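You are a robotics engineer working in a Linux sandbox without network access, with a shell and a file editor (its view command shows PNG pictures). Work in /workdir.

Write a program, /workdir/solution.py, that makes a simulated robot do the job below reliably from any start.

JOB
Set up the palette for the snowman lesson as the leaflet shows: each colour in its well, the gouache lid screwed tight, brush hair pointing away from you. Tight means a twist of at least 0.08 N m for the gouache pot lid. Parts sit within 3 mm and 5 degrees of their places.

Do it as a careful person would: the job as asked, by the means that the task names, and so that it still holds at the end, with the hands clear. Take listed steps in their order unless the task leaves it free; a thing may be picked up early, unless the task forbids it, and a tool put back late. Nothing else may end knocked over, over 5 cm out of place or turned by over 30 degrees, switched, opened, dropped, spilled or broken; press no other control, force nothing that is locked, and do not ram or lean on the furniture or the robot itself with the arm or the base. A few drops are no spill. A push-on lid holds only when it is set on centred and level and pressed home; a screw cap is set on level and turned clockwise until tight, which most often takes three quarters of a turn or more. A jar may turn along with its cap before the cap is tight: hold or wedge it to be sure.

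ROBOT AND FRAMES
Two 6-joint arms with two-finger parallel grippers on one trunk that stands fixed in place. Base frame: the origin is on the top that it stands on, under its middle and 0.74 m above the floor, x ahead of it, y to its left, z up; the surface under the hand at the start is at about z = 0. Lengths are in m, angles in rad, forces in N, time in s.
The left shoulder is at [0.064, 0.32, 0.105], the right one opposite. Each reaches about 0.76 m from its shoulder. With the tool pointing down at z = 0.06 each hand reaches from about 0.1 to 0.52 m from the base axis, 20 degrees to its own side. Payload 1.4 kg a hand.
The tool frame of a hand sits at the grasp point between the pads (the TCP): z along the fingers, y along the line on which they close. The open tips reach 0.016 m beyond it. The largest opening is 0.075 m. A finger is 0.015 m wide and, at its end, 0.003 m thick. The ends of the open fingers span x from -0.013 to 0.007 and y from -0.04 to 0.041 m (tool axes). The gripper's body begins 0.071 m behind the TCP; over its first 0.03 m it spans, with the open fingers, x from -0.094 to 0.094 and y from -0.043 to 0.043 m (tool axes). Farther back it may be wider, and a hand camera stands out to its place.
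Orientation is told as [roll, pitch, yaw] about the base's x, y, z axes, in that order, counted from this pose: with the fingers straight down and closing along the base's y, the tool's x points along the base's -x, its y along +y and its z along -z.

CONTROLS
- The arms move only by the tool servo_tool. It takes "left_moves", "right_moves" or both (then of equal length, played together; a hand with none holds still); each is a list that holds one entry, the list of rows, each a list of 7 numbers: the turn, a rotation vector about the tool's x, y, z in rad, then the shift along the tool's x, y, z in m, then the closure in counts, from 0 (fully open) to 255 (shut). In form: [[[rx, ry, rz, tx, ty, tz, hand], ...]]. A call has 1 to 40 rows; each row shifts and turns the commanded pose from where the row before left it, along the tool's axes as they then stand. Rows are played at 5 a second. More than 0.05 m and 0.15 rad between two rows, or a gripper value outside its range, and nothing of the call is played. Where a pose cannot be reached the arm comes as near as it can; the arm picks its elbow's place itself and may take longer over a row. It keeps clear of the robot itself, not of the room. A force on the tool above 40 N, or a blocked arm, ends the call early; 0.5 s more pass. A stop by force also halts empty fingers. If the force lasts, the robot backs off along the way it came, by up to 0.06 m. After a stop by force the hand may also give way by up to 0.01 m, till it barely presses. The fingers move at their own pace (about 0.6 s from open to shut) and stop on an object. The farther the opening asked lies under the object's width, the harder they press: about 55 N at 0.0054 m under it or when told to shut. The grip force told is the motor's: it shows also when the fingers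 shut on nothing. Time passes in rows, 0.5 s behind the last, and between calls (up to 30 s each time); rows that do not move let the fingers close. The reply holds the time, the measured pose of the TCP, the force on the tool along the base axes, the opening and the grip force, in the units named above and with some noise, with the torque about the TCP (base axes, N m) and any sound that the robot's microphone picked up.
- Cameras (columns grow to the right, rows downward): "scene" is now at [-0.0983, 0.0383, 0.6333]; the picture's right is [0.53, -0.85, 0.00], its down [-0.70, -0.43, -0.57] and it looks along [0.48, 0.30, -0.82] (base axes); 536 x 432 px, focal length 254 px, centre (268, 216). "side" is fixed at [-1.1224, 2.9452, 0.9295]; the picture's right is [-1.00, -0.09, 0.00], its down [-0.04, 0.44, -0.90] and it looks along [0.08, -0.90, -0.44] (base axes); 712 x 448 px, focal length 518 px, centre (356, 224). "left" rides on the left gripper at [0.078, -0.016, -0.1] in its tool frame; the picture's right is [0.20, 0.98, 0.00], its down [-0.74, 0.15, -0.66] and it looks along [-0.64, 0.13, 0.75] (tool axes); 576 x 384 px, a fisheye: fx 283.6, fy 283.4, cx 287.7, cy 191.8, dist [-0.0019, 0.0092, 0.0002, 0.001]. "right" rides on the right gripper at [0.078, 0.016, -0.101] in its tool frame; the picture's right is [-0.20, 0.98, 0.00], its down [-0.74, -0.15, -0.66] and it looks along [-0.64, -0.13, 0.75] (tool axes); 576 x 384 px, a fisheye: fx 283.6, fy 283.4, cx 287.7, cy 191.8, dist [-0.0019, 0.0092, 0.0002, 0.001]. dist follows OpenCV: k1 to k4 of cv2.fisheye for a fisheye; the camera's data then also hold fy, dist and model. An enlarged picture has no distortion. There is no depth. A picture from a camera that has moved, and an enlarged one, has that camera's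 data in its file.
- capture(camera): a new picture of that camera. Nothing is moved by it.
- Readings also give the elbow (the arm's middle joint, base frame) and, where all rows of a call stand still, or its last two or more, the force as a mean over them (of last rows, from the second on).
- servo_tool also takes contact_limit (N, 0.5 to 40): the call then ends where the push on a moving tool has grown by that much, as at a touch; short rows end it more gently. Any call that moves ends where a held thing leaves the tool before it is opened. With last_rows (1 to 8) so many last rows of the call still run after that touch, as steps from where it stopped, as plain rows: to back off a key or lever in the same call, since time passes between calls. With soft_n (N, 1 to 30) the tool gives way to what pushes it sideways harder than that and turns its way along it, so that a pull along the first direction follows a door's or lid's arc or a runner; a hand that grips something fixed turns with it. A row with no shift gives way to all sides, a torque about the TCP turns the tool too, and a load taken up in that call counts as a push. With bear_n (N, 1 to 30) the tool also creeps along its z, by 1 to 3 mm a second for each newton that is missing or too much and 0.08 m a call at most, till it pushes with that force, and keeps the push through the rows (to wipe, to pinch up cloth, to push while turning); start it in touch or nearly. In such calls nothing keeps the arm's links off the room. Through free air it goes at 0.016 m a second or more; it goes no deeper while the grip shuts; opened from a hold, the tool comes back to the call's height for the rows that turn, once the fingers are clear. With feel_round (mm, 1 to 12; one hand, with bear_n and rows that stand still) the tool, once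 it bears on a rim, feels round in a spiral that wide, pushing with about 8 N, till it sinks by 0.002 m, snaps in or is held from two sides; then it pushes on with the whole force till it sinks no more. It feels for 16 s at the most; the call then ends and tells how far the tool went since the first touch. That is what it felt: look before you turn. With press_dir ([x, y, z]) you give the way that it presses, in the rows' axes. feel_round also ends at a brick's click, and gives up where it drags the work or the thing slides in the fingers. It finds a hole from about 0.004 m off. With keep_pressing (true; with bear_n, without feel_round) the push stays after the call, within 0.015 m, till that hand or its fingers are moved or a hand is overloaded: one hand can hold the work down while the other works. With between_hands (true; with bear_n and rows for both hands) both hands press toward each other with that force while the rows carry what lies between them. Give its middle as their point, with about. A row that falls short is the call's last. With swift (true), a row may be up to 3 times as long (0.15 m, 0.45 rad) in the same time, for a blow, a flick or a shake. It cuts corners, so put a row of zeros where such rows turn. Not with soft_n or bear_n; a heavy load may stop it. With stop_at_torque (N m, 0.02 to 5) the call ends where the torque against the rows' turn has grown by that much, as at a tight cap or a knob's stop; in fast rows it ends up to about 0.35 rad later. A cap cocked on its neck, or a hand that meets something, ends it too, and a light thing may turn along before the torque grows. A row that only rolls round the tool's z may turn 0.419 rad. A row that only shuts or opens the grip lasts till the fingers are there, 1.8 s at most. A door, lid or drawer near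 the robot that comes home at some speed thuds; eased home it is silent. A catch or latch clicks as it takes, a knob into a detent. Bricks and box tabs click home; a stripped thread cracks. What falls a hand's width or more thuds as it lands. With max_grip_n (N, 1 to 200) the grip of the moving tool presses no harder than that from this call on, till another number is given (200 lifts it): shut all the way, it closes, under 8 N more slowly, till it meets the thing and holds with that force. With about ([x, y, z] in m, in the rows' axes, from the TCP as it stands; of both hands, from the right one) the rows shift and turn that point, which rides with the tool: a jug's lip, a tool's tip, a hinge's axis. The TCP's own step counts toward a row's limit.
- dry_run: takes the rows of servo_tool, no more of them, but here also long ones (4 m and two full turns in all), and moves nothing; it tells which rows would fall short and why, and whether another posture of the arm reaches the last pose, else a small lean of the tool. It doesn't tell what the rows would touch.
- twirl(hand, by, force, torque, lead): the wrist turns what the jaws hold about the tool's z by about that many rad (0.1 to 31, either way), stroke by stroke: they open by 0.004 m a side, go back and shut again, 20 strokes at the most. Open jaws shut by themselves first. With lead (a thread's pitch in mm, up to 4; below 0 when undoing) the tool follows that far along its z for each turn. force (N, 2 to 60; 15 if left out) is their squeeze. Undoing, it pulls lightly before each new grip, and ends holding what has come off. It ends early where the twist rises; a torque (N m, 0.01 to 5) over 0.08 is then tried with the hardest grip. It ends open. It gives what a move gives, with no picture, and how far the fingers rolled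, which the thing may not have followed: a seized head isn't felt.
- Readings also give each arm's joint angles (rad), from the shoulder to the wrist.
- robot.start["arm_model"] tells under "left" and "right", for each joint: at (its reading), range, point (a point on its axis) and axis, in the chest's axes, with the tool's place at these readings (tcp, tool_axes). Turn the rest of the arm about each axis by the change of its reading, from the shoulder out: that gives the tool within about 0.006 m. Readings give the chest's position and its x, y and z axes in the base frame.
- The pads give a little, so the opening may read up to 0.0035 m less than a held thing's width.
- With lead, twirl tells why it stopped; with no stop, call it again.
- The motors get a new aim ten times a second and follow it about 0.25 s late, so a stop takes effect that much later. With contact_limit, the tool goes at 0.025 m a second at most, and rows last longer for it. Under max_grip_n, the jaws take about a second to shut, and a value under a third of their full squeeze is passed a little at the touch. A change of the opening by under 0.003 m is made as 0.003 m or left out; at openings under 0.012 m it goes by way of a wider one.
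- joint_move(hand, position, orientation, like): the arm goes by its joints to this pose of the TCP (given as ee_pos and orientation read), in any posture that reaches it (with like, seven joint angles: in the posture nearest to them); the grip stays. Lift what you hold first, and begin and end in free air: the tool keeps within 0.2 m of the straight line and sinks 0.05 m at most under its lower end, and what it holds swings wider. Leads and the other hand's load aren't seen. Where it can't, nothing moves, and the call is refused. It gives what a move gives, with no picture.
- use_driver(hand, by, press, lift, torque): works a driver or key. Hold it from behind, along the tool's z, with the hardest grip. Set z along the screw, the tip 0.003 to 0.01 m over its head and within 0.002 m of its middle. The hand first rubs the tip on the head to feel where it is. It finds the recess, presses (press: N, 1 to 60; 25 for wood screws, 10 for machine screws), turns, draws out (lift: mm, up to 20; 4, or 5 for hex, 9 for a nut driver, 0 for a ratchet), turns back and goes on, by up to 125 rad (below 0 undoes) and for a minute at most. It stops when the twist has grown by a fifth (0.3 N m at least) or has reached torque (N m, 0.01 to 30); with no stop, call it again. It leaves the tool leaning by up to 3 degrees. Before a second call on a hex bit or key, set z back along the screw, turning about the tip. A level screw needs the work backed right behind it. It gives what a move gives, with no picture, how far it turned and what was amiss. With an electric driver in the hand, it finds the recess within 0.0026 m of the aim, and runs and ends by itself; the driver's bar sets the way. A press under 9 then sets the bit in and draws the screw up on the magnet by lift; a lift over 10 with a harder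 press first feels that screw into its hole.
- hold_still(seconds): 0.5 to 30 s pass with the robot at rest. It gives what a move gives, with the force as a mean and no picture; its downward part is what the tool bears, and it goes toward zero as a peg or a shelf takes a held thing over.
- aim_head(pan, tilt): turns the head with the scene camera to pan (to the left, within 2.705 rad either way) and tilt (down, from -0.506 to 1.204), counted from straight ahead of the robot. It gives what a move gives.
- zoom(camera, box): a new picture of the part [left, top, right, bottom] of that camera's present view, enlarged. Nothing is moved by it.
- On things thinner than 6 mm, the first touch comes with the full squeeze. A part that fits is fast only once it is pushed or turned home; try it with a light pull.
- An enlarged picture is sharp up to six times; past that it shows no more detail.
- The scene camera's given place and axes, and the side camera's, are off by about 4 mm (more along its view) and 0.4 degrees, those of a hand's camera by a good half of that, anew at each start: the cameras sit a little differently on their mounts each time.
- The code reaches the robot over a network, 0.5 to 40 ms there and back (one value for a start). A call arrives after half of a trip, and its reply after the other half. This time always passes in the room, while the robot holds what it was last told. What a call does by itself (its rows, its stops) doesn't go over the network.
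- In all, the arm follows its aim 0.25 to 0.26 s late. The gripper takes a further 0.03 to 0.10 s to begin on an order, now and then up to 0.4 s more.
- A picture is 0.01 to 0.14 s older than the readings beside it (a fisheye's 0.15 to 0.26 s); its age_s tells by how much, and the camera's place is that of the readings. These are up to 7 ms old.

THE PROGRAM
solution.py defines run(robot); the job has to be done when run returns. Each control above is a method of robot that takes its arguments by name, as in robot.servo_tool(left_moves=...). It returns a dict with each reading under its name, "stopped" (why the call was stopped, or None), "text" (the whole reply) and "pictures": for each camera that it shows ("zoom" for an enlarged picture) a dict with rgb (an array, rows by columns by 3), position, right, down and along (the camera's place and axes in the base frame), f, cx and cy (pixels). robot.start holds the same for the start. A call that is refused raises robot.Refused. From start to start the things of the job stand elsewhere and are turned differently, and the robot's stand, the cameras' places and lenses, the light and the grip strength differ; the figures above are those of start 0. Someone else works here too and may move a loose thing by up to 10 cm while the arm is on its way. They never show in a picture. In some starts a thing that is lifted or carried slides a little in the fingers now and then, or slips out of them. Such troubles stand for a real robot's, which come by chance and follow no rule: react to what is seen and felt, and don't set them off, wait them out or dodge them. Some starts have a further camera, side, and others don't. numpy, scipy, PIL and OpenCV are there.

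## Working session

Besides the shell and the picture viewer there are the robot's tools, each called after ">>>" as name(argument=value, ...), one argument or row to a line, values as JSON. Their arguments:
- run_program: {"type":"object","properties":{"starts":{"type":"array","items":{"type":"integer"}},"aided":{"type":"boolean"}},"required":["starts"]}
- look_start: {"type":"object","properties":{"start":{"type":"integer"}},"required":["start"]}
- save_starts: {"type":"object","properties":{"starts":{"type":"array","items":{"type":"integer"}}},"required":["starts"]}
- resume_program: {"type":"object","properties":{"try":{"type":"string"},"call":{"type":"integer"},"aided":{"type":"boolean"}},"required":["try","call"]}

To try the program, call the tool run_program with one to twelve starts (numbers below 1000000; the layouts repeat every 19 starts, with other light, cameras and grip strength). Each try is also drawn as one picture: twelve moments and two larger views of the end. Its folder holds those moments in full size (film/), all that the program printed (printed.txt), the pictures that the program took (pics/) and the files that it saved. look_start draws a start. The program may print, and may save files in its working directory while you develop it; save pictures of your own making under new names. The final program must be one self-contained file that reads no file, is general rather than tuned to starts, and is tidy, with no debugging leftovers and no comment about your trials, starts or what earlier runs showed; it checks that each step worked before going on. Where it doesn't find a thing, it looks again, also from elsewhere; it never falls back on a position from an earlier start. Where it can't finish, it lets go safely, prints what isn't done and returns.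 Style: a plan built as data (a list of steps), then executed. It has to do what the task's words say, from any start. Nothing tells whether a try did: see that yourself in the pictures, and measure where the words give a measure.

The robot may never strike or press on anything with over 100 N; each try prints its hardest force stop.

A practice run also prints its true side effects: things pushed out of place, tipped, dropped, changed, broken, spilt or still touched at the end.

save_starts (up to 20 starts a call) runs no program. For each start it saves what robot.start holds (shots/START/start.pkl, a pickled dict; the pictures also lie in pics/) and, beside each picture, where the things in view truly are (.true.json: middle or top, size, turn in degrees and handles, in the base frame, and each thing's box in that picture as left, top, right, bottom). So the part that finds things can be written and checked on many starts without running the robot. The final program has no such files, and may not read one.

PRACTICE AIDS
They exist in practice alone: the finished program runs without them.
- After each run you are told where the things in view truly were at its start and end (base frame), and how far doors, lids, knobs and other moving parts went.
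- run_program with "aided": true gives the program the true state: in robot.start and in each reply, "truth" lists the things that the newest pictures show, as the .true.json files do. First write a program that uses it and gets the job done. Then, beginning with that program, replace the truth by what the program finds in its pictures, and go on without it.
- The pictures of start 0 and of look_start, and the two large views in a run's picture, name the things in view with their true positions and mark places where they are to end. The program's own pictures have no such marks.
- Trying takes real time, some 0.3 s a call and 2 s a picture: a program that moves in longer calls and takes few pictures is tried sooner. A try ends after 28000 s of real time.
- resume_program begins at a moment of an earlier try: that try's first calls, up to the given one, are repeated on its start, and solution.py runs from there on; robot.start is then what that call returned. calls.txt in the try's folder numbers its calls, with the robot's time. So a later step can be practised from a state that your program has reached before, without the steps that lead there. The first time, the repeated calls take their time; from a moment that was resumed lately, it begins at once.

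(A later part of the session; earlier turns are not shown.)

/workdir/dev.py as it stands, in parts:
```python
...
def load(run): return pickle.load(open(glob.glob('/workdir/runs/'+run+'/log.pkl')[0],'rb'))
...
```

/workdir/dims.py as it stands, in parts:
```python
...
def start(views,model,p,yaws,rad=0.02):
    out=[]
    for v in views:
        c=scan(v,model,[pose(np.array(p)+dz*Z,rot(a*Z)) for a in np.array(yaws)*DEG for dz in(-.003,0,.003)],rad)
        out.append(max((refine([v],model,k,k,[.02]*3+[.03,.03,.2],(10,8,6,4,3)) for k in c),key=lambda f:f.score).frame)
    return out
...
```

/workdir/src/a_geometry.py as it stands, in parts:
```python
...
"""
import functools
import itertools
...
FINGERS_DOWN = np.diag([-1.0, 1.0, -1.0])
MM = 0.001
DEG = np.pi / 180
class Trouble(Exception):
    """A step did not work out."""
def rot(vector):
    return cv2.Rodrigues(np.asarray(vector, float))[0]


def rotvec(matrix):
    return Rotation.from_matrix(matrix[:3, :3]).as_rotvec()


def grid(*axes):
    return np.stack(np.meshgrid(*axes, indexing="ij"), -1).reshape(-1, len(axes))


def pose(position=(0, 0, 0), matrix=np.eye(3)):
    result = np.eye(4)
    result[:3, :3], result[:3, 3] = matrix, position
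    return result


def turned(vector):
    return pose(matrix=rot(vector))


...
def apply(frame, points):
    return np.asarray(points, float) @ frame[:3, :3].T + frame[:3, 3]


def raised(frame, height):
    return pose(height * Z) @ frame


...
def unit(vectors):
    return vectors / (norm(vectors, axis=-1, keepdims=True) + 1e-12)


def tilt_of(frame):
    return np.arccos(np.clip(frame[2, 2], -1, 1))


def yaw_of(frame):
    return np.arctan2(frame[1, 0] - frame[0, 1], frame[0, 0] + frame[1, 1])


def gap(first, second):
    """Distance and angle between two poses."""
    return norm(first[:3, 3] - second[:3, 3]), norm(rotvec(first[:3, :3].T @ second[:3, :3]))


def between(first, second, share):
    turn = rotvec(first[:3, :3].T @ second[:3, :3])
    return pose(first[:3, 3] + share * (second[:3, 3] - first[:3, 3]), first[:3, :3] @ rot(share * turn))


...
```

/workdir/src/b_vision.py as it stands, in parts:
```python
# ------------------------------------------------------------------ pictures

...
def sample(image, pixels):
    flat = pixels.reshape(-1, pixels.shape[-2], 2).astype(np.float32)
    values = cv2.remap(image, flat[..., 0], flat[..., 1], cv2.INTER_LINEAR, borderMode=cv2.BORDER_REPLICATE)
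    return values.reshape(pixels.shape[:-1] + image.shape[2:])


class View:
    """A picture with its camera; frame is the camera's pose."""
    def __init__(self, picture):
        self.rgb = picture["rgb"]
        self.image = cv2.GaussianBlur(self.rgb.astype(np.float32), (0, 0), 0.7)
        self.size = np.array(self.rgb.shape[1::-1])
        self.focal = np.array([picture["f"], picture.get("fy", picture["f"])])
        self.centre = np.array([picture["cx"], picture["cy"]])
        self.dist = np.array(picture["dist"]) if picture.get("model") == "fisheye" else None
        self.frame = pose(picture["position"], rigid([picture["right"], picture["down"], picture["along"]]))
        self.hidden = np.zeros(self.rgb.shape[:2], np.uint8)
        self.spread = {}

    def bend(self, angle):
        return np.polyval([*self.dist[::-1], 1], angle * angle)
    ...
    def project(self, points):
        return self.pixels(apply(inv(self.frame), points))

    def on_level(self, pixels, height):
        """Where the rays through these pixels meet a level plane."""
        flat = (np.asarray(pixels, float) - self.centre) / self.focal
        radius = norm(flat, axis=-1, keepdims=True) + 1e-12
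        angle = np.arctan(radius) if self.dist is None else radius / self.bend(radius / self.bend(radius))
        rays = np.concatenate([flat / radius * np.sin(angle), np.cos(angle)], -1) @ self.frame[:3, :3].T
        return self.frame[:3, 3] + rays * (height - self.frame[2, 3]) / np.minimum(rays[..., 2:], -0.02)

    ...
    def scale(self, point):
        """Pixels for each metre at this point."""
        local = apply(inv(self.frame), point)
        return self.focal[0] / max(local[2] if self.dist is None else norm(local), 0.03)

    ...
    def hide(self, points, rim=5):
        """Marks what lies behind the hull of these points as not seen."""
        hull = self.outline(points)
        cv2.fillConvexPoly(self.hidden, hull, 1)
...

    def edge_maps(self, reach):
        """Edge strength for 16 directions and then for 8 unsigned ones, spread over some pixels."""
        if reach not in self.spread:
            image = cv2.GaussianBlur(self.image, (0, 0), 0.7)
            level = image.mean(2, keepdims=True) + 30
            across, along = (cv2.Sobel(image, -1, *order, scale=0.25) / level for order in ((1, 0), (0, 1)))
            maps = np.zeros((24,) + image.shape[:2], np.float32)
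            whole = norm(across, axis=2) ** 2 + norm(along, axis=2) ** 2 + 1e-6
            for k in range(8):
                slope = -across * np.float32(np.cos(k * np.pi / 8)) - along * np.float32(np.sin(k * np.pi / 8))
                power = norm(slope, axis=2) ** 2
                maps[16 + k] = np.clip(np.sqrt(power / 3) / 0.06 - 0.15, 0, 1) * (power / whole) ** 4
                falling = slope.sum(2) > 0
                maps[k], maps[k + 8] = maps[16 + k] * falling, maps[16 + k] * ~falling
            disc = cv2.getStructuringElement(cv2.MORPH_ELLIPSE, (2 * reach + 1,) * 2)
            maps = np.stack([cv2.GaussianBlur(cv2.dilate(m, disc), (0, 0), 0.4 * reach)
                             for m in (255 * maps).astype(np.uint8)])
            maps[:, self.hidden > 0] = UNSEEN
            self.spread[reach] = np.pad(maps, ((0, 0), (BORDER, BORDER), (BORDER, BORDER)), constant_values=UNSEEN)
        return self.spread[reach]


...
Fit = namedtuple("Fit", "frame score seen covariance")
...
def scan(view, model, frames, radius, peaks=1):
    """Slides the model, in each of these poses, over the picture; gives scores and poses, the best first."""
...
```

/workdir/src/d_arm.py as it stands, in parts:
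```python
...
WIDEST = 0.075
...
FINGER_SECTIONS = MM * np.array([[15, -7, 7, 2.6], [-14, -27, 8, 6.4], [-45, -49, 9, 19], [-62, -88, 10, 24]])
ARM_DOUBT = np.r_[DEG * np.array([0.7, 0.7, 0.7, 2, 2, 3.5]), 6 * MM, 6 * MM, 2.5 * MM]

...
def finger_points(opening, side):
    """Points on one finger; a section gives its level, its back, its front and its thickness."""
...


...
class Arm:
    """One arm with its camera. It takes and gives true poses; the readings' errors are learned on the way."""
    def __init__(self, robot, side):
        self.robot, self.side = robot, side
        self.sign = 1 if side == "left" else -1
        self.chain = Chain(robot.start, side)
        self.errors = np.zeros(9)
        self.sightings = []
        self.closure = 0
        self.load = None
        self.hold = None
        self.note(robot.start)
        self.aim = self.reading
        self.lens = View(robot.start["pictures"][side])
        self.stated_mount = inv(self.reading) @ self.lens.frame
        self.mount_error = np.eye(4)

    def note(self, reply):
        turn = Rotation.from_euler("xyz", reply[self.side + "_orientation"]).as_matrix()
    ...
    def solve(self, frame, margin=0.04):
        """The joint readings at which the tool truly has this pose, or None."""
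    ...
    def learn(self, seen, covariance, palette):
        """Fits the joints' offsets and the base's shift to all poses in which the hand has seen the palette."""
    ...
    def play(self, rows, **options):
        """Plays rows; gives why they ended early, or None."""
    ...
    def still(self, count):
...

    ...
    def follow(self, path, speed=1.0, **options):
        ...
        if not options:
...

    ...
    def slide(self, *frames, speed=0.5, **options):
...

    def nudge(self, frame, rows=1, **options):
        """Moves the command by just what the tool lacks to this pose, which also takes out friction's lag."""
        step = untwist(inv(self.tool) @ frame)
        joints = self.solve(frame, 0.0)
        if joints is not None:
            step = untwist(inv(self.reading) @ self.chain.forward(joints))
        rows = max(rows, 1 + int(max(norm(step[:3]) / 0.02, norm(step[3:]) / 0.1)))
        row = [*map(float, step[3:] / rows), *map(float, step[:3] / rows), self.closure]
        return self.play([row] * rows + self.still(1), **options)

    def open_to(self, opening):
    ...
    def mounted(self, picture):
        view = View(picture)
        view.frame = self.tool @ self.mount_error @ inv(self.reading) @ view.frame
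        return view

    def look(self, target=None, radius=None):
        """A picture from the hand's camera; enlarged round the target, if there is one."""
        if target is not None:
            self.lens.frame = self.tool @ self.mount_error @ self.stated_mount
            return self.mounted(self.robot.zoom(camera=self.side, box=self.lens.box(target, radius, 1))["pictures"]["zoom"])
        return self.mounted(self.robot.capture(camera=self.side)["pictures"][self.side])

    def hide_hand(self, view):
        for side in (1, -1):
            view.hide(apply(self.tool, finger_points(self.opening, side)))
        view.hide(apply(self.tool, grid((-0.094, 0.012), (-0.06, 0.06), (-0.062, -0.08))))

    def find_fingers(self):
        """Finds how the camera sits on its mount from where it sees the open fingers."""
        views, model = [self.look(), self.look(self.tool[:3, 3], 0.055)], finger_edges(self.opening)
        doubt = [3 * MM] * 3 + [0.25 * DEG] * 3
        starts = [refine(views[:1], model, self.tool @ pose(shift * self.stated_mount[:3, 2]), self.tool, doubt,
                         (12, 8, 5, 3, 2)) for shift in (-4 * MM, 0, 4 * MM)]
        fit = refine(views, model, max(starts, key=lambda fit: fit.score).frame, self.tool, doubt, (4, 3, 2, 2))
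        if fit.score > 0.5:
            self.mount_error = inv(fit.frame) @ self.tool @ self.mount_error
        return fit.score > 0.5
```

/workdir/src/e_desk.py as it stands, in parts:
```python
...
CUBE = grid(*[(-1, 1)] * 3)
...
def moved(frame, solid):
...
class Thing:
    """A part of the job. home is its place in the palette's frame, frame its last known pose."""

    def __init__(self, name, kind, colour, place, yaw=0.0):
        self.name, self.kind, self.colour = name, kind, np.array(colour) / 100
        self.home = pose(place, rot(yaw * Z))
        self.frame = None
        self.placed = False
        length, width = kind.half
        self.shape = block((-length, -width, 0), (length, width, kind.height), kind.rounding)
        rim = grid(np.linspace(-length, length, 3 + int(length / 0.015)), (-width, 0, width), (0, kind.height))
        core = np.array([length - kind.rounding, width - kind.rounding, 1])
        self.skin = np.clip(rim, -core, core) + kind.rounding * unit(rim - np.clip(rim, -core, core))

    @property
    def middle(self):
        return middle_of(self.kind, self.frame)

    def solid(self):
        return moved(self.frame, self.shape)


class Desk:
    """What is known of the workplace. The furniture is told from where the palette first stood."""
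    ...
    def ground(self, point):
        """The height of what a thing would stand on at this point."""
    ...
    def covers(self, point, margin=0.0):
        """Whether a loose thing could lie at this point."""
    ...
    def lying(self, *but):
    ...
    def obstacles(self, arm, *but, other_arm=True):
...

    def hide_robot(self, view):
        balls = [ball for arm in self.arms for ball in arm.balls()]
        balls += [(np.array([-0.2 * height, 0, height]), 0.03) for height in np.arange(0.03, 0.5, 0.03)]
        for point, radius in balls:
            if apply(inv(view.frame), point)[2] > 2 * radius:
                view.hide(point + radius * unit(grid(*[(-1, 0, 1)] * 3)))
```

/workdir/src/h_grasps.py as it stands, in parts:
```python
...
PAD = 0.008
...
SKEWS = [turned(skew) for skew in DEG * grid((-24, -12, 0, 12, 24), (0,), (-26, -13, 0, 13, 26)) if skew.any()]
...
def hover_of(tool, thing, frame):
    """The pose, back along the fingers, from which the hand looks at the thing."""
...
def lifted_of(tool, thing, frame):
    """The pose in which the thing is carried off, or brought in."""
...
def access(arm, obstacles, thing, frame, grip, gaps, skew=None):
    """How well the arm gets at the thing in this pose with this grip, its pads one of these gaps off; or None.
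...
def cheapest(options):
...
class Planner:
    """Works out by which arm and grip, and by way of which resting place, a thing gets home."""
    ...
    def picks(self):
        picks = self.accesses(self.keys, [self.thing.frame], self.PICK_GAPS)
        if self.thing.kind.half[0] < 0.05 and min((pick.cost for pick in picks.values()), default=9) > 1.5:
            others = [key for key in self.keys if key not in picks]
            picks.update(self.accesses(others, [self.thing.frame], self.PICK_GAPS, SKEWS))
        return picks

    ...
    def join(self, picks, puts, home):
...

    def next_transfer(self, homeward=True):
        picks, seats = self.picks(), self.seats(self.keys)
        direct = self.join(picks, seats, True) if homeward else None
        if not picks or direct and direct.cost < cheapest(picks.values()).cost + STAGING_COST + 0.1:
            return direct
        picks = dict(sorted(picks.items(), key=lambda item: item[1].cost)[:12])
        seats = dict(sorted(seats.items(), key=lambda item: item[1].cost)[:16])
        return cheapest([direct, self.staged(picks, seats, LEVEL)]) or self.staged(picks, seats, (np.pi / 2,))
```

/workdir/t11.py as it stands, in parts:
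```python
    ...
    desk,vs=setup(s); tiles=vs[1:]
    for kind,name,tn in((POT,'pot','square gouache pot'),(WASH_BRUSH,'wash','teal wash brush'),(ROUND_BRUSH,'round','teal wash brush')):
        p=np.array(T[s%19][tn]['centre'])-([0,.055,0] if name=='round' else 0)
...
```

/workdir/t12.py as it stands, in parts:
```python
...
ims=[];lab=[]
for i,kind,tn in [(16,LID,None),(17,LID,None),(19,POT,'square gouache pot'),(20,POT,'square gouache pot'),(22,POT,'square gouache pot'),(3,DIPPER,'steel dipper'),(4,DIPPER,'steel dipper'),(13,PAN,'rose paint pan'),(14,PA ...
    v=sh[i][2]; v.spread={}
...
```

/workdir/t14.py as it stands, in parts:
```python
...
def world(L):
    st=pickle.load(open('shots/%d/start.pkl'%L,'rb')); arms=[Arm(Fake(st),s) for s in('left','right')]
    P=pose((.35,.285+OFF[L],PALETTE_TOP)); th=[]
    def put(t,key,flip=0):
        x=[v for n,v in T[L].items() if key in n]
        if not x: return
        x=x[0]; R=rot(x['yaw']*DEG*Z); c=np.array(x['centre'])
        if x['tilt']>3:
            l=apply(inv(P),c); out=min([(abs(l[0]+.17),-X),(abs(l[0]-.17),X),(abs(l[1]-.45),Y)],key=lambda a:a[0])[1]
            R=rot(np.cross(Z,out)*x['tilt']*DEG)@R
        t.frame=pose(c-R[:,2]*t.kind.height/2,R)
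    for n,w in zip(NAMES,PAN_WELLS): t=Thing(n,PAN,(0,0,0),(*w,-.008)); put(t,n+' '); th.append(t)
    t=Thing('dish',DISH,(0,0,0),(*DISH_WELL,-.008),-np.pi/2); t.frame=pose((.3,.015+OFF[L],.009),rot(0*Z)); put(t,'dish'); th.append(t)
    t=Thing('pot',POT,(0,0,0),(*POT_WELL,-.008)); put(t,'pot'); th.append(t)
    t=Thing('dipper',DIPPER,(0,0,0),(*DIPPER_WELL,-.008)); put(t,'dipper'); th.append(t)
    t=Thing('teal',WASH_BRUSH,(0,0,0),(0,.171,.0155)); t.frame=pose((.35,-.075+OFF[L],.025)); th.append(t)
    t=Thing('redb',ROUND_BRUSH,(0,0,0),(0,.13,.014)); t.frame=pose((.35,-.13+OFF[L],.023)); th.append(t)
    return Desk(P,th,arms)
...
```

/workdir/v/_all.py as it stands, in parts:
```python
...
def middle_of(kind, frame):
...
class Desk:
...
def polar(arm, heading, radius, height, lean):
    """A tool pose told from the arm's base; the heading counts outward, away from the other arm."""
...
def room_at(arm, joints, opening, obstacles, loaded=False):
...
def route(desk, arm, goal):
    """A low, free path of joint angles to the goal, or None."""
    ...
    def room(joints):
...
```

```bash
cd /workdir && python3 - <<'E'
s=open('/workdir/src/b_vision.py').read()
s=s.replace('''    def edge_maps(self''','''    def without(self, hulls):
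        """The same picture with these hulls hidden as well."""
        view = copy.copy(self)
        view.hidden = self.hidden.copy()
        for points in hulls:
            if apply(inv(self.frame), points)[:, 2].min() > 0.01:
                view.hide(points)
        return view

    def edge_maps(self''')
open('/workdir/src/b_vision.py','w').write(s)
s=open('/workdir/src/a_geometry.py').read()
s=s.replace('import functools','import copy\nimport functools')
open('/workdir/src/a_geometry.py','w').write(s)
s=open('/workdir/src/d_arm.py').read()
s=s.replace('''        return self.play([row] * rows + self.still(1), **options)
''','''        reason = self.play([row] * rows + self.still(1), **options)
        self.aim = self.reading
        return reason
''')
s=s.replace("3.5]), 6 * MM, 6 * MM, 2.5 * MM]","3.5]), 8 * MM, 8 * MM, 2 * MM]")
s=s.replace('''        self.mount_error = np.eye(4)
''','''        self.mount_error = np.eye(4)
        self.white = None
''')
open('/workdir/src/d_arm.py','w').write(s)
s=open('/workdir/src/e_desk.py').read()
s=s.replace('''    def solid(self):
        return moved(self.frame, self.shape)
''','''    @property
    def hull(self):
        return apply(self.frame, self.skin)

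    def solid(self):
        return moved(self.frame, self.shape)
''')
s=s.replace('''    def hide_robot(self''','''    def hulls(self, view, before=None):
        """The hulls of all known things, or of those that may hide this one in the picture."""
        known = [thing for thing in self.things if thing.frame is not None and thing is not before]
        if before is not None:
            reach = norm(before.middle - view.frame[:3, 3])
            known = [thing for thing in known if norm(thing.middle - view.frame[:3, 3]) < reach]
        return [thing.hull for thing in known]

    def hide_robot(self''')
open('/workdir/src/e_desk.py','w').write(s)
E
cat > src/f_finding.py <<'E'
# ------------------------------------------------------------ finding things

Sighting = namedtuple("Sighting", "kind frame score colour")
LEVEL, TIPPED, FALLEN = (0,), (0, 12 * DEG, 24 * DEG), (45 * DEG, 65 * DEG, 90 * DEG, np.pi)
LOOSE = [0.03, 0.03, 0.005, 0.15, 0.15, 0.3]
CLOSE_UP = (10, 7, 5, 3, 2, 2)
SURE, LIKELY = 0.78, 0.58


def is_long(kind):
    return kind.half[0] > 0.05


def stances(kind, tilts):
    """Rotations to try: level, or tipped by these angles over one of its edges."""
    step = min(10 * DEG, 0.009 / kind.half[0]) if kind.period else 30 * DEG
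    turns = []
    for tilt in LEVEL if is_long(kind) else tilts:
        span = kind.period if tilt % np.pi == 0 else 2 * np.pi
        turns += [rot(yaw * Z) @ rot(tilt * X) for yaw in np.linspace(0, span, max(1, round(span / step)), False)]
    return turns


def resting(desk, kind, point, turn):
    """The pose with this rotation in which a thing would rest over this point."""
    corners = (CUBE * [*kind.half, kind.height / 2]) @ turn.T
    lowest = corners[corners[:, 2] < corners[:, 2].min() + 1 * MM].mean(0)
    middle = np.r_[point[:2], desk.ground(point + lowest) - lowest[2]]
    return pose(middle - turn[:, 2] * kind.height / 2, turn)


def aligned(kind, frame, like):
    """Of the poses in which the thing looks the same, the one nearest to another."""
    yaw = yaw_of(inv(frame) @ like)
    return frame @ turned((round(yaw / kind.period) * kind.period if kind.period else yaw) * Z)


def above(model, level):
    """A model without the edges that are sunk in a well."""
    def edges(eye):
        samples = model(eye)
        return samples[samples[:, 0, 2] > level]
    return edges


def best_fit(fits, frame):
    return max(fits, key=lambda fit: fit.score * min(1, fit.seen + 0.4), default=Fit(frame, 0.0, 0.0, None))


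def pinpoint(view, model, guesses, radius, reaches=(5, 4, 3, 2, 2), spread=LOOSE):
    """The best fit near these guesses."""
    matches = scan(view, model, guesses, radius)[:5]
    return best_fit([refine([view], model, frame, frame, spread, reaches) for _, frame in matches], guesses[0])


def locate(desk, view, kind, point, radius, reaches=(5, 4, 3, 2, 2)):
    """The best fit near this point, in whatever stance."""
    fits = []
    for tilts in (TIPPED, FALLEN)[:1 if is_long(kind) else 2]:
        if not fits or fits[0].score < SURE:
            guesses = [resting(desk, kind, point, turn) for turn in stances(kind, tilts)]
            fits.append(pinpoint(view, kind.edges, guesses, radius, reaches))
    return best_fit(fits, None)


def find_palette(view, guesses, radius):
    return pinpoint(view, palette_edges, guesses, radius, (8, 5, 4, 3, 2, 2), [0.03, 0.03, 0.008, 0.05, 0.05, 0.1])


def white_of(view, palette):
    """The palette's colour in this picture."""
    pixels = view.project(apply(palette, grid(np.linspace(-0.04, 0.04, 9), (0.056, 0.112, -0.122), (0,))))
    return np.percentile(sample(view.image, pixels[None])[0], 60, axis=0)


def colour_of(view, kind, frame):
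    """The thing's colour, where it has no glare."""
    spots = kind.swatch
    if kind is PAN and unit(view.frame[:3, 3] - frame[:3, 3]) @ frame[:3, 2] < 0.35:
        side = max(SIDES, key=lambda side: (view.frame[:3, 3] - frame[:3, 3]) @ frame[:3, :3] @ side)
        spots = 0.017 * side + SPOTS[:, :1] * np.cross(Z, side) + (0.014 + 0.3 * SPOTS[:, 1:2]) * Z
    colours = sample(view.image, view.project(apply(frame, spots))[None])[0]
    return np.median(colours[np.argsort(colours.min(1))[:len(colours) // 2]], 0) / view.white


def mismatch(thing, colour):
    """How unlike the thing's colour this one is, allowing for shade; about 1 is the limit."""
    ratio = np.log((colour + 0.12) / (thing.colour + 0.12))
    return np.hypot(norm(ratio - ratio.mean()) / 0.4, ratio.mean() / (0.5 if thing.kind is PAN else 0.65))


def sweep(desk, views, kind, tilts):
    """All that looks like this kind of thing in these pictures."""
    turns, matches = stances(kind, tilts), []
    for view in views:
        pitch = 0.13 * view.focal[0]
        cells = grid(*(np.arange(size % pitch / 2, size, pitch) for size in view.size))
        for point in view.on_level(cells, 0.02):
            if desk.covers(point, 0.05) and view.scale(point) > 600:
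                guesses = [resting(desk, kind, point, turn) for turn in turns]
                matches += [(score, middle_of(kind, frame), view)
                            for score, frame in scan(view, kind.edges, guesses, 0.6 * pitch / view.scale(point), 3)[:40]
                            if score > 0.62]
    spots, sightings = [thing.middle for thing in desk.things if thing.placed], []
    for _, point, view in sorted(matches, key=lambda match: -match[0]):
        if len(sightings) < (24 if kind is PAN else 16) and desk.covers(point) and all(
                norm((point - spot)[:2]) > 0.02 for spot in spots):
            spots.append(point)
            fit = locate(desk, view, kind, point, 0.016)
            for frame in [fit.frame] + [fit.frame @ turned(np.pi * Z)] * (kind is DISH):
                sightings.append(Sighting(kind, frame, fit.score * min(1, fit.seen + 0.4), colour_of(view, kind, frame)))
    return sightings


def claim(desk, sightings):
    """Gives the loose things the sightings that suit them best."""
    loose = [thing for thing in desk.things if not thing.placed]

    def cost(thing, sighting):
        if thing.kind is not sighting.kind or sighting.score < LIKELY or mismatch(thing, sighting.colour) > 1.2:
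            return 0.0
        if any(norm(middle_of(thing.kind, sighting.frame) - spot) < 0.015 for spot in thing.refuted):
            return 0.0
        return mismatch(thing, sighting.colour) - 4 * sighting.score

    kept, taken = [], [thing.middle for thing in desk.things if thing.placed]
    for sighting in sorted(sightings, key=lambda sighting: -sighting.score):
        middle = middle_of(sighting.kind, sighting.frame)
        if any(cost(thing, sighting) for thing in loose) and all(norm(middle - spot) > 0.022 for spot in taken):
            kept.append(sighting)
            taken.append(middle)
    costs = np.array([[cost(thing, sighting) for sighting in kept] for thing in loose]).reshape(len(loose), len(kept))
    for row, column in zip(*linear_sum_assignment(costs)):
        if costs[row, column] < 0:
            loose[row].frame = kept[column].frame


E
cat > src/i_job.py <<'E'
# -------------------------------------------------------------------- the job

def parts():
    """The leaflet: each part with its colour, in percent of the palette's white, and its place."""
    colours = {"leaf green": (35, 74, 20), "lemon": (113, 104, 9), "orange": (112, 56, 16), "ochre": (89, 72, 33),
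               "turquoise": (21, 72, 75), "cobalt": (24, 38, 94), "violet": (49, 26, 75), "grey": (58, 61, 66),
               "sienna": (47, 28, 21), "red": (100, 22, 20), "rose": (104, 51, 75), "black": (24, 24, 24)}
    floor = -WELL_DEPTH
    return [Thing(name + " pan", PAN, colour, (*well, floor)) for (name, colour), well in zip(colours.items(), PAN_WELLS)] + [
        Thing("mixing dish", DISH, (42, 56, 80), (*DISH_WELL, floor), -np.pi / 2),
        Thing("gouache pot", POT, (105, 106, 110), (*POT_WELL, floor)),
        Thing("dipper", DIPPER, (32, 33, 34), (*DIPPER_WELL, floor)),
        Thing("lid", LID, (33, 34, 36), (*POT_WELL, floor + LID_SEAT)),
        Thing("wash brush", WASH_BRUSH, (24, 53, 53), (0, 0.171, 0.0155)),
        Thing("round brush", ROUND_BRUSH, (64, 22, 21), (0, 0.130, 0.014))]


LID_SEAT = 0.034
GRIP_FORCE = 20
PARKED = [(heading, 0.24, 0.16, 0.2) for heading in (1.3, 0.9, 0.5, 0.2, 0.0)]
SWUNG_BACK, SWUNG_IN = [(2.3, 0.45, 0.17, 0.55)], [(-0.5, 0.42, 0.17, 0.5)]
SURVEY_POSTURES = [(SWUNG_BACK, SWUNG_BACK), (SWUNG_IN, SWUNG_BACK), (SWUNG_BACK, SWUNG_IN)]
SURVEY_TILES = grid((-0.23, 0.05), (-0.4, -0.19, 0.02, 0.23, 0.44), (0,))


class Job:
    def __init__(self, robot):
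        self.robot = robot
        self.arms = [Arm(robot, side) for side in ("left", "right")]
        self.things = {thing.name: thing for thing in parts()}
        self.desk = self.head = self.head_error = self.white = None

    # ---- moving about

    def travel(self, arm, tool):
        goal = arm.solve(tool, 0.005)
        path = None if goal is None else route(self.desk, arm, goal)
        if path is None:
            raise Trouble("the %s arm has no free way" % arm.side)
        reason = arm.follow(path)
        if reason:
            raise Trouble("the %s arm was stopped on its way: %s" % (arm.side, reason))

    def take_posture(self, arm, postures):
        """Takes the first of these postures for which there is room."""
        for posture in postures:
            tool = polar(arm, *posture)
            joints = arm.solve(tool)
            if gap(arm.tool, tool)[0] < 0.02:
                return
            if joints is not None and room_at(arm, joints, WIDEST, self.desk.obstacles(arm)) > 0.015:
                return self.travel(arm, tool)

    def employ(self, arm):
        for other in self.arms:
            if other is not arm:
                self.take_posture(other, PARKED)
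        if len(arm.sightings) < 3:
            self.calibrate(arm)

    # ---- the head's camera

    def orient(self):
        """Finds the palette and turns the head to it."""
        view = View(self.robot.start["pictures"]["scene"])
        for pan in (None, 0.5, -0.5, 0.0):
            if pan is not None:
                self.robot.aim_head(pan=pan, tilt=0.95)
                view = View(self.robot.capture(camera="scene")["pictures"]["scene"])
            fit = best_fit([find_palette(view, [pose(point, rot(yaw * Z)) for yaw in np.arange(-9, 10, 3) * DEG], 0.07)
                            for point in grid((0.27, 0.4), np.arange(-0.5, 0.51, 0.125), (PALETTE_TOP,))], np.eye(4))
            if fit.score > 0.7:
                break
        else:
            raise Trouble("the palette is not to be seen")
        palette = pose(view.on_level(view.project(fit.frame[:3, 3]), PALETTE_TOP), rot(yaw_of(fit.frame) * Z))
        self.desk = Desk(palette, list(self.things.values()), self.arms)
        sight = apply(palette, (-0.08, 0.05, 0)) - view.frame[:3, 3] * [1, 0, 1]
        self.robot.aim_head(pan=float(np.arctan2(sight[1], sight[0])), tilt=float(np.arctan2(-sight[2], norm(sight[:2]))))
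        self.head = View(self.robot.capture(camera="scene")["pictures"]["scene"])

    def head_view(self, point, radius):
        box = self.head.box(point, radius, self.head.size[0] / self.head.size[1])
        view = View(self.robot.zoom(camera="scene", box=box)["pictures"]["zoom"])
        if self.head_error is not None:
            view.frame = self.head_error @ view.frame
        view.white = self.white
        self.desk.hide_robot(view)
        return view

    def check_palette(self):
        """The first time this ties the head's camera to the palette; later it follows a palette that has moved."""
        desk = self.desk
        view = self.head_view(desk.palette[:3, 3], 0.24)
        guesses = [desk.palette @ turned(yaw * Z) for yaw in np.arange(-10, 11, 2) * DEG]
        fit = find_palette(view.without(desk.hulls(view)), guesses, 0.1)
        if fit.score < 0.6:
            raise Trouble("the palette is not to be seen")
        if self.head_error is None:
            self.head_error, self.white = desk.palette @ inv(fit.frame), white_of(view, fit.frame)
            return
        seen = pose(view.on_level(view.project(fit.frame[:3, 3]), PALETTE_TOP), rot(yaw_of(fit.frame) * Z))
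        shift, turn = gap(seen, desk.palette)
        if shift > 2 * MM or turn > 0.6 * DEG:
            for thing in desk.things:
                if thing.placed:
                    thing.frame = seen @ inv(desk.palette) @ thing.frame
            desk.palette = seen

    def sweep_for_missing(self, views, tilts):
        kinds = {id(thing.kind): thing.kind for thing in self.desk.things if thing.frame is None}
        claim(self.desk, [sighting for kind in kinds.values() if tilts == LEVEL or not is_long(kind)
                          for sighting in sweep(self.desk, views, kind, tilts)])

    def survey(self, wanted=None):
        """Looks over the desk with the head's camera, the arms out of its way, till these things are found."""
        wanted, views = wanted or self.desk.things, []
        for postures in SURVEY_POSTURES:
            for arm, posture in sorted(zip(self.arms, postures), key=lambda pair: pair[1] is SWUNG_IN):
                self.take_posture(arm, posture + PARKED)
            self.check_palette()
            views += [self.head_view(point, 0.19) for point in apply(self.desk.origin, SURVEY_TILES)]
            self.sweep_for_missing(views[-len(SURVEY_TILES):], LEVEL)
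            if all(thing.frame is not None for thing in wanted):
                return
        self.sweep_for_missing(views, FALLEN)

    # ---- the hands' cameras

    def calibrate(self, arm):
        """Learns the errors of an arm's readings from views of its fingers and of the palette."""
        arm.open_to(WIDEST)
        fingers_found = False
        for spin, height, lean, aside in ((0, 0.14, 0.15, 0), (0.7, 0.11, 0.0, 0.06), (-0.7, 0.12, 0.35, -0.06),
                                          (0.3, 0.13, 0.3, 0), (-0.3, 0.13, 0.1, 0)):
            sight = (apply(self.desk.palette, (-0.02, aside, 0)) - arm.chain.base) * [1, 1, 0]
            far = np.clip((norm(sight) - 0.4) / 0.2, 0, 1)
            turn = rot((np.arctan2(sight[1], sight[0]) + spin * (1 - 0.4 * far)) * Z)
            offset = sight - 0.06 * turn @ X
            offset *= np.clip(norm(offset), 0.22, 0.4) / norm(offset)
            self.travel(arm, pose(arm.chain.base + offset + height * Z, turn @ rot(-(lean + 0.2 * far) * Y) @ FINGERS_DOWN))
            fingers_found = fingers_found or arm.find_fingers()
            if fingers_found:
                view = arm.look()
                fit = self.palette_in([view], arm, True)
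                if fit.score > 0.6:
                    arm.white = white_of(view, fit.frame) if arm.white is None else arm.white
                    arm.learn(inv(arm.tool) @ fit.frame, fit.covariance, self.desk.palette)
            if len(arm.sightings) >= 3:
                return
        raise Trouble("the %s hand's camera does not make out its fingers and the palette" % arm.side)

    def palette_in(self, views, arm, afar=False, guess=None):
        """Fits the palette in pictures from this hand, the widest first."""
        desk = self.desk
        views = [view.without(desk.hulls(view)) for view in views]
        guess = desk.palette if guess is None else guess
        if afar:
            guess = find_palette(views[0], [guess @ turned(yaw * Z) for yaw in np.arange(-9, 10, 1.5) * DEG], 0.04).frame
        spread = np.repeat([3 * MM, 1 * DEG], 3) * (3 if afar else 1)
        fit = refine(views[:1], palette_edges, guess, guess, spread, (8, 5, 3))
        return refine(views, palette_edges, fit.frame, guess, spread, (5, 3, 2, 2))

    def examine(self, arm, thing):
        """Takes a close look at a loose thing and its neighbours."""
        desk, kind, before = self.desk, thing.kind, thing.frame
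        view = arm.look(thing.middle, 0.065 + kind.half[0])
        clear = view.without(desk.hulls(view, thing))
        guesses = [raised(before, height) @ turned(yaw * Z) for yaw in np.arange(-6, 7, 3) * DEG for height in (-0.004, 0.004)]
        fit = pinpoint(clear, kind.edges, guesses, 0.025, CLOSE_UP)
        if fit.score < SURE:
            fit = best_fit([fit, locate(desk, clear, kind, thing.middle, 0.025, CLOSE_UP)], None)
        if fit.score < 0.5 or fit.seen < 0.3:
            thing.refuted.append(thing.middle)
            thing.frame = None
            raise Trouble("the %s is not where it was seen" % thing.name)
        thing.frame = aligned(kind, fit.frame, before)
        shift = thing.middle - middle_of(kind, before)
        for other in desk.lying(thing):
            if not other.placed and norm(other.middle - thing.middle) < 0.085:
                fit = pinpoint(view, other.kind.edges, [pose(share * shift) @ other.frame for share in (0, 1)], 0.012, CLOSE_UP)
                if fit.score > LIKELY and fit.seen > 0.5:
                    other.frame = fit.frame

    def inspect_load(self, arm):
        """Measures how the thing sits in the fingers; gives the picture."""
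        thing = arm.load
        kind, guess = thing.kind, arm.tool @ arm.hold
        view = arm.look(middle_of(kind, guess), 0.045 + 0.8 * kind.half[0])
        fit = refine([view], kind.edges, guess, guess, np.repeat([3 * MM, 5 * DEG], 3), (12, 8, 5, 3, 2, 2))
        if fit.score < SURE:
            pad = arm.tool @ pose(PAD * Z)
            guesses = [pad @ turned(pitch * Y) @ inv(pad) @ guess for pitch in np.arange(-30, 31, 5) * DEG]
            fit = best_fit([fit, pinpoint(view, kind.edges, guesses, 0.015, CLOSE_UP)], None)
        if fit.score < 0.45:
            raise Trouble("the %s is not to be seen in the fingers" % thing.name)
        thing.frame = aligned(kind, fit.frame, guess)
        arm.hold = inv(arm.tool) @ thing.frame
        return view

    # ---- picking and putting

    def pick(self, thing, homeward=True):
        """Picks the thing up; gives the transfer that this begins."""
        transfer = Planner(self.desk, thing).next_transfer(homeward)
        for _ in range(3):
            if transfer is None:
                raise Trouble("no hand gets at the %s" % thing.name)
            arm = transfer.arm
            self.employ(arm)
            arm.open_to(WIDEST)
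            self.travel(arm, hover_of(transfer.pick.tool, thing, thing.frame))
            self.examine(arm, thing)
            planner = Planner(self.desk, thing)
            transfer = planner.renewed(transfer) or planner.next_transfer(homeward)
            if transfer and transfer.arm is arm:
                shift, turn = gap(arm.tool, hover_of(transfer.pick.tool, thing, thing.frame))
                if shift < 0.02 and turn < 25 * DEG:
                    break
        else:
            raise Trouble("no grip on the %s holds up to a close look" % thing.name)
        tool = transfer.pick.tool
        hover = hover_of(tool, thing, thing.frame)
        arm.open_to(transfer.pick.opening)
        arm.slide(hover)
        reason = (arm.slide(between(tool, hover, 0.5), contact_limit=TOUCH)
                  or arm.nudge(between(tool, hover, 0.33), contact_limit=TOUCH)
                  or arm.nudge(tool, 3, contact_limit=TOUCH))
        if gap(arm.tool, tool)[0] > 3.5 * MM:
            raise Trouble("the fingers met something on the way to the %s (%s)" % (thing.name, reason))
        arm.open_to(0)
        arm.play(arm.still(2), max_grip_n=GRIP_FORCE)
        if not -5 * MM < arm.opening - thing.kind.width < 2 * MM:
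            raise Trouble("the fingers did not close on the %s" % thing.name)
        arm.load, arm.hold, thing.placed = thing, inv(transfer.grip), False
        arm.slide(raised(arm.tool, 0.01), lifted_of(tool, thing, thing.frame))
        self.check_grip(arm)
        return transfer

    def check_grip(self, arm):
        if arm.opening < arm.load.kind.width - 6 * MM:
            raise Trouble("the %s has slipped out of the fingers" % arm.load.name)

    def release(self, arm):
        """Opens a little and draws the fingers back."""
        thing, tool = arm.load, arm.tool
        thing.frame = tool @ arm.hold
        arm.open_to(thing.kind.width + 2 * Planner.PUT_GAPS[0])
        arm.play(arm.still(2))
        arm.load = None
        hover = hover_of(tool, thing, thing.frame)
        arm.slide(between(tool, hover, 0.4))
        arm.open_to(WIDEST)
        arm.slide(hover)

    def rest(self, arm, frame):
        """Sets the load down at a resting place."""
        thing = arm.load
        self.travel(arm, lifted_of(frame @ inv(arm.hold), thing, frame))
        self.inspect_load(arm)
        tool = frame @ inv(arm.hold)
        arm.slide(raised(tool, 0.012), raised(tool, 0.005))
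        arm.nudge(raised(tool, -0.005), 6, contact_limit=3)
        self.check_grip(arm)
        self.release(arm)
        thing.frame = resting(self.desk, thing.kind, thing.middle, frame[:3, :3])

    def line_up(self, arm, home, rim):
        """Brings the load to just over the rim of its place; gives the tool's pose for any height over that rim."""
        thing, desk = arm.load, self.desk

        def over(height):
            return raised(palette @ home, rim + height) @ inv(arm.hold)

        palette = desk.palette
        self.travel(arm, over(0.03))
        self.check_grip(arm)
        close = self.inspect_load(arm)
        views = [arm.look(), close]
        fit = self.palette_in(views, arm)
        if fit.score < 0.6:
            fit = self.palette_in(views, arm, True)
        if fit.score < 0.6 or gap(fit.frame, desk.palette)[0] > 0.012:
            self.palette_doubted = True
            raise Trouble("the palette is not where it was seen")
        seen = inv(arm.tool) @ fit.frame
        arm.learn(seen, fit.covariance, desk.palette)
        palette = arm.tool @ seen
        arm.slide(over(0.015))
        arm.nudge(over(0.01))
        for _ in range(4):
            arm.nudge(over(0.006))
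            self.check_grip(arm)
            hold = arm.hold
            view = self.inspect_load(arm)
            fit = refine([view.without(desk.hulls(view))], palette_edges, palette, palette,
                         np.repeat([1 * MM, 0.15 * DEG], 3), (8, 5, 3, 2, 2))
            palette = fit.frame
            if norm(apply(hold, thing.skin) - apply(arm.hold, thing.skin), axis=1).max() < 1.5 * MM:
                break
        for height in (0.004, 0.0028, 0.002, 0.0015, 0.0012):
            arm.nudge(over(height))
            misses = apply(arm.tool @ arm.hold, thing.skin) - apply(over(height) @ arm.hold, thing.skin)
            if height < 0.003 and np.abs(misses[:, :2]).max() < 0.5 * MM:
                break
        return over

    def insert(self, arm, home):
        """Lowers the load into its well or cradle."""
        thing = arm.load
        depth = (POST_TOP if home[2, 3] > 0 else 0) - home[2, 3]
        over = self.line_up(arm, home, depth)
        arm.nudge(over(-0.0035), 3, contact_limit=TOUCH)
        if arm.tool[2, 3] > over(-0.0018)[2, 3]:
            arm.nudge(over(0.01))
            raise Trouble("the %s caught on the rim of its place" % thing.name)
        arm.nudge(over(-depth - 0.0005), 3, contact_limit=3)
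        self.check_grip(arm)
        self.release(arm)

    def is_home(self, thing, frame, palette):
        home = palette @ thing.home
        shift, turn = gap(aligned(thing.kind, frame, home), home)
        return shift < 2.5 * MM and turn < 4 * DEG

    def confirm(self, arm, thing):
        """Checks from the hand that the thing sits in its place."""
        desk, kind = self.desk, thing.kind
        view = arm.look(thing.middle, 0.06 + kind.half[0])
        model = above(kind.edges, 1 * MM - thing.home[2, 3])
        fit = refine([view.without(desk.hulls(view, thing))], model, thing.frame, thing.frame,
                     np.repeat([3 * MM, 3 * DEG], 3), CLOSE_UP)
        palette = self.palette_in([view], arm).frame
        if fit.score < 0.45 or not self.is_home(thing, fit.frame, palette):
            raise Trouble("the %s does not sit in its place" % thing.name)
        thing.frame, thing.placed = desk.palette @ inv(palette) @ fit.frame, True

    def place(self, thing):
        for _ in range(4):
            transfer = self.pick(thing)
            if transfer.home:
                self.insert(transfer.arm, inv(self.desk.palette) @ transfer.put.frame)
                return self.confirm(transfer.arm, thing)
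            self.rest(transfer.arm, transfer.put.frame)
        raise Trouble("the %s does not get nearer to its place" % thing.name)


TOUCH = 8
E
python3 - <<'E'
s=open('/workdir/src/e_desk.py').read()
s=s.replace("        self.placed = False\n","        self.placed = False\n        self.refuted = []\n")
open('/workdir/src/e_desk.py','w').write(s)
s=open('/workdir/src/d_arm.py').read()
s=s.replace('''        view.frame = self.tool @ self.mount_error @ inv(self.reading) @ view.frame
        return view
''','''        view.frame = self.tool @ self.mount_error @ inv(self.reading) @ view.frame
        view.white = self.white
        return view
''')
s=s.replace('''    def look(self, target=None, radius=None):
        """A picture from the hand's camera; enlarged round the target, if there is one."""
''','''    def look(self, target=None, radius=None):
        """A picture in which the hand itself counts as not seen."""
        view = self.picture(target, radius)
        for side in (1, -1):
            view.hide(apply(self.tool, finger_points(self.opening, side)))
        view.hide(apply(self.tool, grid((-0.094, 0.012), (-0.06, 0.06), (-0.062, -0.08))))
        return view

    def picture(self, target=None, radius=None):
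        """A picture from the hand's camera; enlarged round the target, if there is one."""
''')
a=s.index('    def hide_hand'); b=s.index('    def find_fingers')
s=s[:a]+s[b:]
s=s.replace("[self.look(), self.look(self.tool[:3, 3], 0.055)]","[self.picture(), self.picture(self.tool[:3, 3], 0.055)]")
open('/workdir/src/d_arm.py','w').write(s)
s=open('/workdir/src/b_vision.py').read()
s=s.replace("        self.spread = {}\n","        self.spread = {}\n        self.white = None\n")
open('/workdir/src/b_vision.py','w').write(s)
s=open('/workdir/src/h_grasps.py').read()
s=s.replace('''    def next_transfer(''','''    def renewed(self, transfer):
        """The same transfer for the thing's newest pose, if it is still about as good."""
        for skews in ([None], SKEWS):
            pick = cheapest(access(transfer.arm, self.obstacles[transfer.arm], self.thing, self.thing.frame,
                                   transfer.grip, self.PICK_GAPS, skew) for skew in skews)
            if pick and pick.cost < transfer.pick.cost + 0.5:
                return transfer._replace(pick=pick)
        return None

    def next_transfer(''')
s=s.replace("self.thing.kind.half[0] < 0.05 and","not is_long(self.thing.kind) and")
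open('/workdir/src/h_grasps.py','w').write(s)
E
cat > build.py <<'E'
"""build.py [dev]: writes solution.py"""
import sys,glob
src=''.join(open(f).read() for f in sorted(glob.glob('/workdir/src/*.py')))
if len(sys.argv)>1: src+='\n\n'+open('/workdir/devtail.py').read()+'\n'+(open(sys.argv[1]).read() if sys.argv[1]!='dev' else '')
open('/workdir/solution.py','w').write(src)
compile(src,'solution.py','exec'); print(len(src.splitlines()),'lines')
E
cat > devtail.py <<'E'
# ======== development only
import pickle,time,traceback,sys,os
np.set_printoptions(suppress=True,linewidth=200)
class Dev:
    robot=None; job=None; fits=[]; t0=time.time(); lines=open('trace.txt','w'); shots=0
def say(*a):
    print('[%d %.0fs %.0f]'%(Dev.robot.calls,Dev.robot.clock,time.time()-Dev.t0),*a,file=Dev.lines,flush=True)
class Logged:
    def __init__(s,robot,calls=0):
        s._r=robot; s.start=robot.start; s.Refused=robot.Refused; s.calls=calls; s.clock=0; s.truth={}; s.log=[]; s.see(robot.start)
    def see(s,r):
        s.clock=r.get('clock',s.clock)
        for x in r.get('truth') or []: s.truth[x['name']]=x
    def __getattr__(s,n):
        def f(**k):
            r=getattr(s._r,n)(**k); s.calls+=1; s.see(r)
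            s.log.append((s.calls,n,k,{a:b for a,b in r.items() if a not in('pictures','truth')}))
            if r.get('stopped'): say('   STOPPED',r['stopped'])
            t=r.get('text','')
            if 'ound' in t or 'heard' in t: say('   TEXT',[l for l in t.splitlines() if 'ound' in l or 'heard' in l])
            return r
        return f
def six(F): return '(%s | %s)'%(' '.join('%.1f'%(v*1e3) for v in F[:3,3]),' '.join('%.1f'%(v/DEG) for v in rotvec(F)))
TRUE_NAMES={'wash brush':'teal wash brush','gouache pot':'square gouache pot','dipper':'steel dipper'}
def true_of(thing):
    return Dev.robot.truth.get(TRUE_NAMES.get(thing.name,thing.name.replace(' pan',' paint pan')))
def true_text(thing):
    x=true_of(thing)
    if not x: return ''
    off=round((Dev.job.desk.origin[1,3]-.285)/.05)*.05
    c=np.array(x.get('centre',x.get('middle',(0,0,0))))-[.35,.285+off,PALETTE_TOP]-middle_of(thing.kind,thing.home)
    return 'TRUE rel home %s yaw %s tilt %s'%((c*1e3).round(1),x.get('yaw'),x.get('tilt'))
def keep(view,tag,**data):
    Dev.shots+=1
    d=dict(view.__dict__); d['image']=None; d['spread']={}; d['rgb']=cv2.imencode('.jpg',view.rgb,[1,97,cv2.IMWRITE_JPEG_SAMPLING_FACTOR,cv2.IMWRITE_JPEG_SAMPLING_FACTOR_444])[1]; d['hidden']=cv2.imencode('.png',view.hidden)[1]
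    os.makedirs('views',exist_ok=True)
    pickle.dump(dict(view=d,state=state(Dev.job),truth=dict(Dev.robot.truth),**data),open('views/%04d_%s.pkl'%(Dev.robot.calls,tag),'wb'))
ARM_KEYS='errors sightings closure hold aim reading opening joints mount_error stated_mount white reply'.split()
def state(job):
    return dict(arms=[{**{k:getattr(a,k) for k in ARM_KEYS if k!='reply'},'load':a.load and a.load.name} for a in job.arms],
        things={n:dict(frame=t.frame,placed=t.placed,refuted=list(t.refuted)) for n,t in job.things.items()},
        desk=job.desk and (job.desk.origin,job.desk.palette),head_error=job.head_error,white=job.white,calls=Dev.robot.calls)
def restore(job,st):
    for a,d in zip(job.arms,st['arms']): a.__dict__.update(d); a.load=d['load'] and job.things[d['load']]
    for n,d in st['things'].items(): job.things[n].__dict__.update(d)
    job.desk=Desk(st['desk'][0],list(job.things.values()),job.arms); job.desk.palette=st['desk'][1]; job.head_error=st['head_error']; job.white=st['white']
def checkpoint(tag):
    os.makedirs('states',exist_ok=True)
    pickle.dump(state(Dev.job),open('states/%04d.pkl'%Dev.robot.calls,'wb')); say('CHECKPOINT',tag)
def begin(robot,resume=None):
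    """resume: (run folder, call)"""
    Dev.robot=R=Logged(robot)
    if resume:
        base=resume[0]
        R.start=pickle.load(open('/workdir/runs/%s/start.pkl'%base,'rb'))
    pickle.dump(dict(R.start),open('start.pkl','wb'))
    Dev.job=job=Job(R)
    if resume:
        restore(job,pickle.load(open('/workdir/runs/%s/states/%04d.pkl'%resume,'rb')))
        R.calls=resume[1]; job.head=View(R.capture(camera='scene')['pictures']['scene'])
    return job
def finish():
    pickle.dump(Dev.robot.log,open('log.pkl','wb'))
def wrap_method(cls,name,after=None,before=None):
    f=getattr(cls,name)
    def g(s,*a,**k):
        if before: before(s,*a,**k)
        try: r=f(s,*a,**k)
        except Trouble as e:
            if not hasattr(e,'told'): e.told=1; say('TROUBLE in',name,':',e)
            raise
        if after: after(r,s,*a,**k)
        return r
    setattr(cls,name,g)
_refine=refine
def refine(*a,**k):
    f=_refine(*a,**k); Dev.last=f; return f
_best=best_fit
def best_fit(*a):
    f=_best(*a); Dev.last=f; return f
wrap_method(Arm,'look',lambda r,s,*a:keep(r,s.side+('_zoom' if a else '_wide')))
wrap_method(Job,'head_view',lambda r,s,*a:keep(r,'head'))
wrap_method(Arm,'find_fingers',lambda r,s:say('fingers',s.side,r,'%.2f'%Dev.last.score,six(s.mount_error)))
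wrap_method(Arm,'learn',lambda r,s,seen,c,p:say('learn',s.side,(s.errors*np.r_[[1/DEG]*6,[1e3]*3]).round(1),'res',six(inv(p)@s.tool@seen)))
wrap_method(Job,'palette_in',lambda r,s,*a,**k:say('palette %.2f seen %.2f'%(r.score,r.seen),six(inv(s.desk.palette)@r.frame)))
def _ex_before(s,arm,t): Dev.before=t.frame
wrap_method(Job,'examine',lambda r,s,arm,t:say('examine',t.name,'moved',((t.middle-middle_of(t.kind,Dev.before))*1e3).round(1),'%.1f deg'%(gap(t.frame,Dev.before)[1]/DEG),'tilt %.1f'%(tilt_of(t.frame)/DEG),'z %.1f'%(t.frame[2,3]*1e3)),_ex_before)
def _il_before(s,arm): Dev.before=arm.hold
wrap_method(Job,'inspect_load',lambda r,s,arm:say('load %.2f/%.2f'%(Dev.last.score,Dev.last.seen),'change (tool axes)',((arm.hold[:3,3]-Dev.before[:3,3])*1e3).round(1),(rotvec(arm.hold@inv(Dev.before))/DEG).round(1),'y %.1f'%(apply(arm.hold,arm.load.kind.pinch)[1]*1e3),'w %.1f'%(arm.opening*1e3),true_text(arm.load)),_il_before)
def _nudge(r,s,frame,*a,**k):
    e=s.tool@inv(frame); say('   nudge miss',((s.tool[:3,3]-frame[:3,3])*1e3).round(1),(rotvec(e)/DEG).round(1),'F',s.reply[s.side+'_contact_force'],k or '',r or '',true_text(s.load) if s.load else '')
wrap_method(Arm,'nudge',_nudge)
def _tr(r,s,*a):
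    sl=lambda x:np.arccos(-x.tool[2,2])/DEG
    say('plan',s.thing.name,r and '%s cost %.1f slant %.0f/%.0f open %.0f home %s skew %.0f to %s'%(r.arm.side,r.cost,sl(r.pick),sl(r.put),r.pick.opening*1e3,r.home,gap(r.pick.tool,r.pick.frame@r.grip)[1]/DEG,six(r.put.frame)))
wrap_method(Planner,'next_transfer',_tr)
wrap_method(Job,'pick',lambda r,s,t,*a:say('picked',t.name,'w %.1f'%(r.arm.opening*1e3),r.arm.reply[r.arm.side+'_gripper_force']))
wrap_method(Job,'confirm',lambda r,s,arm,t:say('CONFIRMED',t.name,six(inv(s.desk.palette@t.home)@aligned(t.kind,t.frame,s.desk.palette@t.home)),true_text(t)))
wrap_method(Job,'sweep_for_missing',lambda r,s,*a:say('swept; missing',[t.name for t in s.desk.things if t.frame is None],'tilted',[(t.name,round(tilt_of(t.frame)/DEG)) for t in s.desk.lying() if tilt_of(t.frame)>.15]))
wrap_method(Job,'check_palette',lambda r,s:say('head palette %.2f'%Dev.last.score,six(s.desk.palette)))
for _n in('travel','rest','insert','line_up','release','calibrate','place'): wrap_method(Job,_n)
E
cat > x1.py <<'E'
def run(robot):
    job=begin(robot)
    try:
        job.orient(); job.survey(); checkpoint('survey')
        for t in list(job.things.values())[:3]:
            job.place(t); checkpoint(t.name)
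    except Exception: say(traceback.format_exc())
    finish()
E
python3 build.py x1.py
```

```text
1712 lines
```

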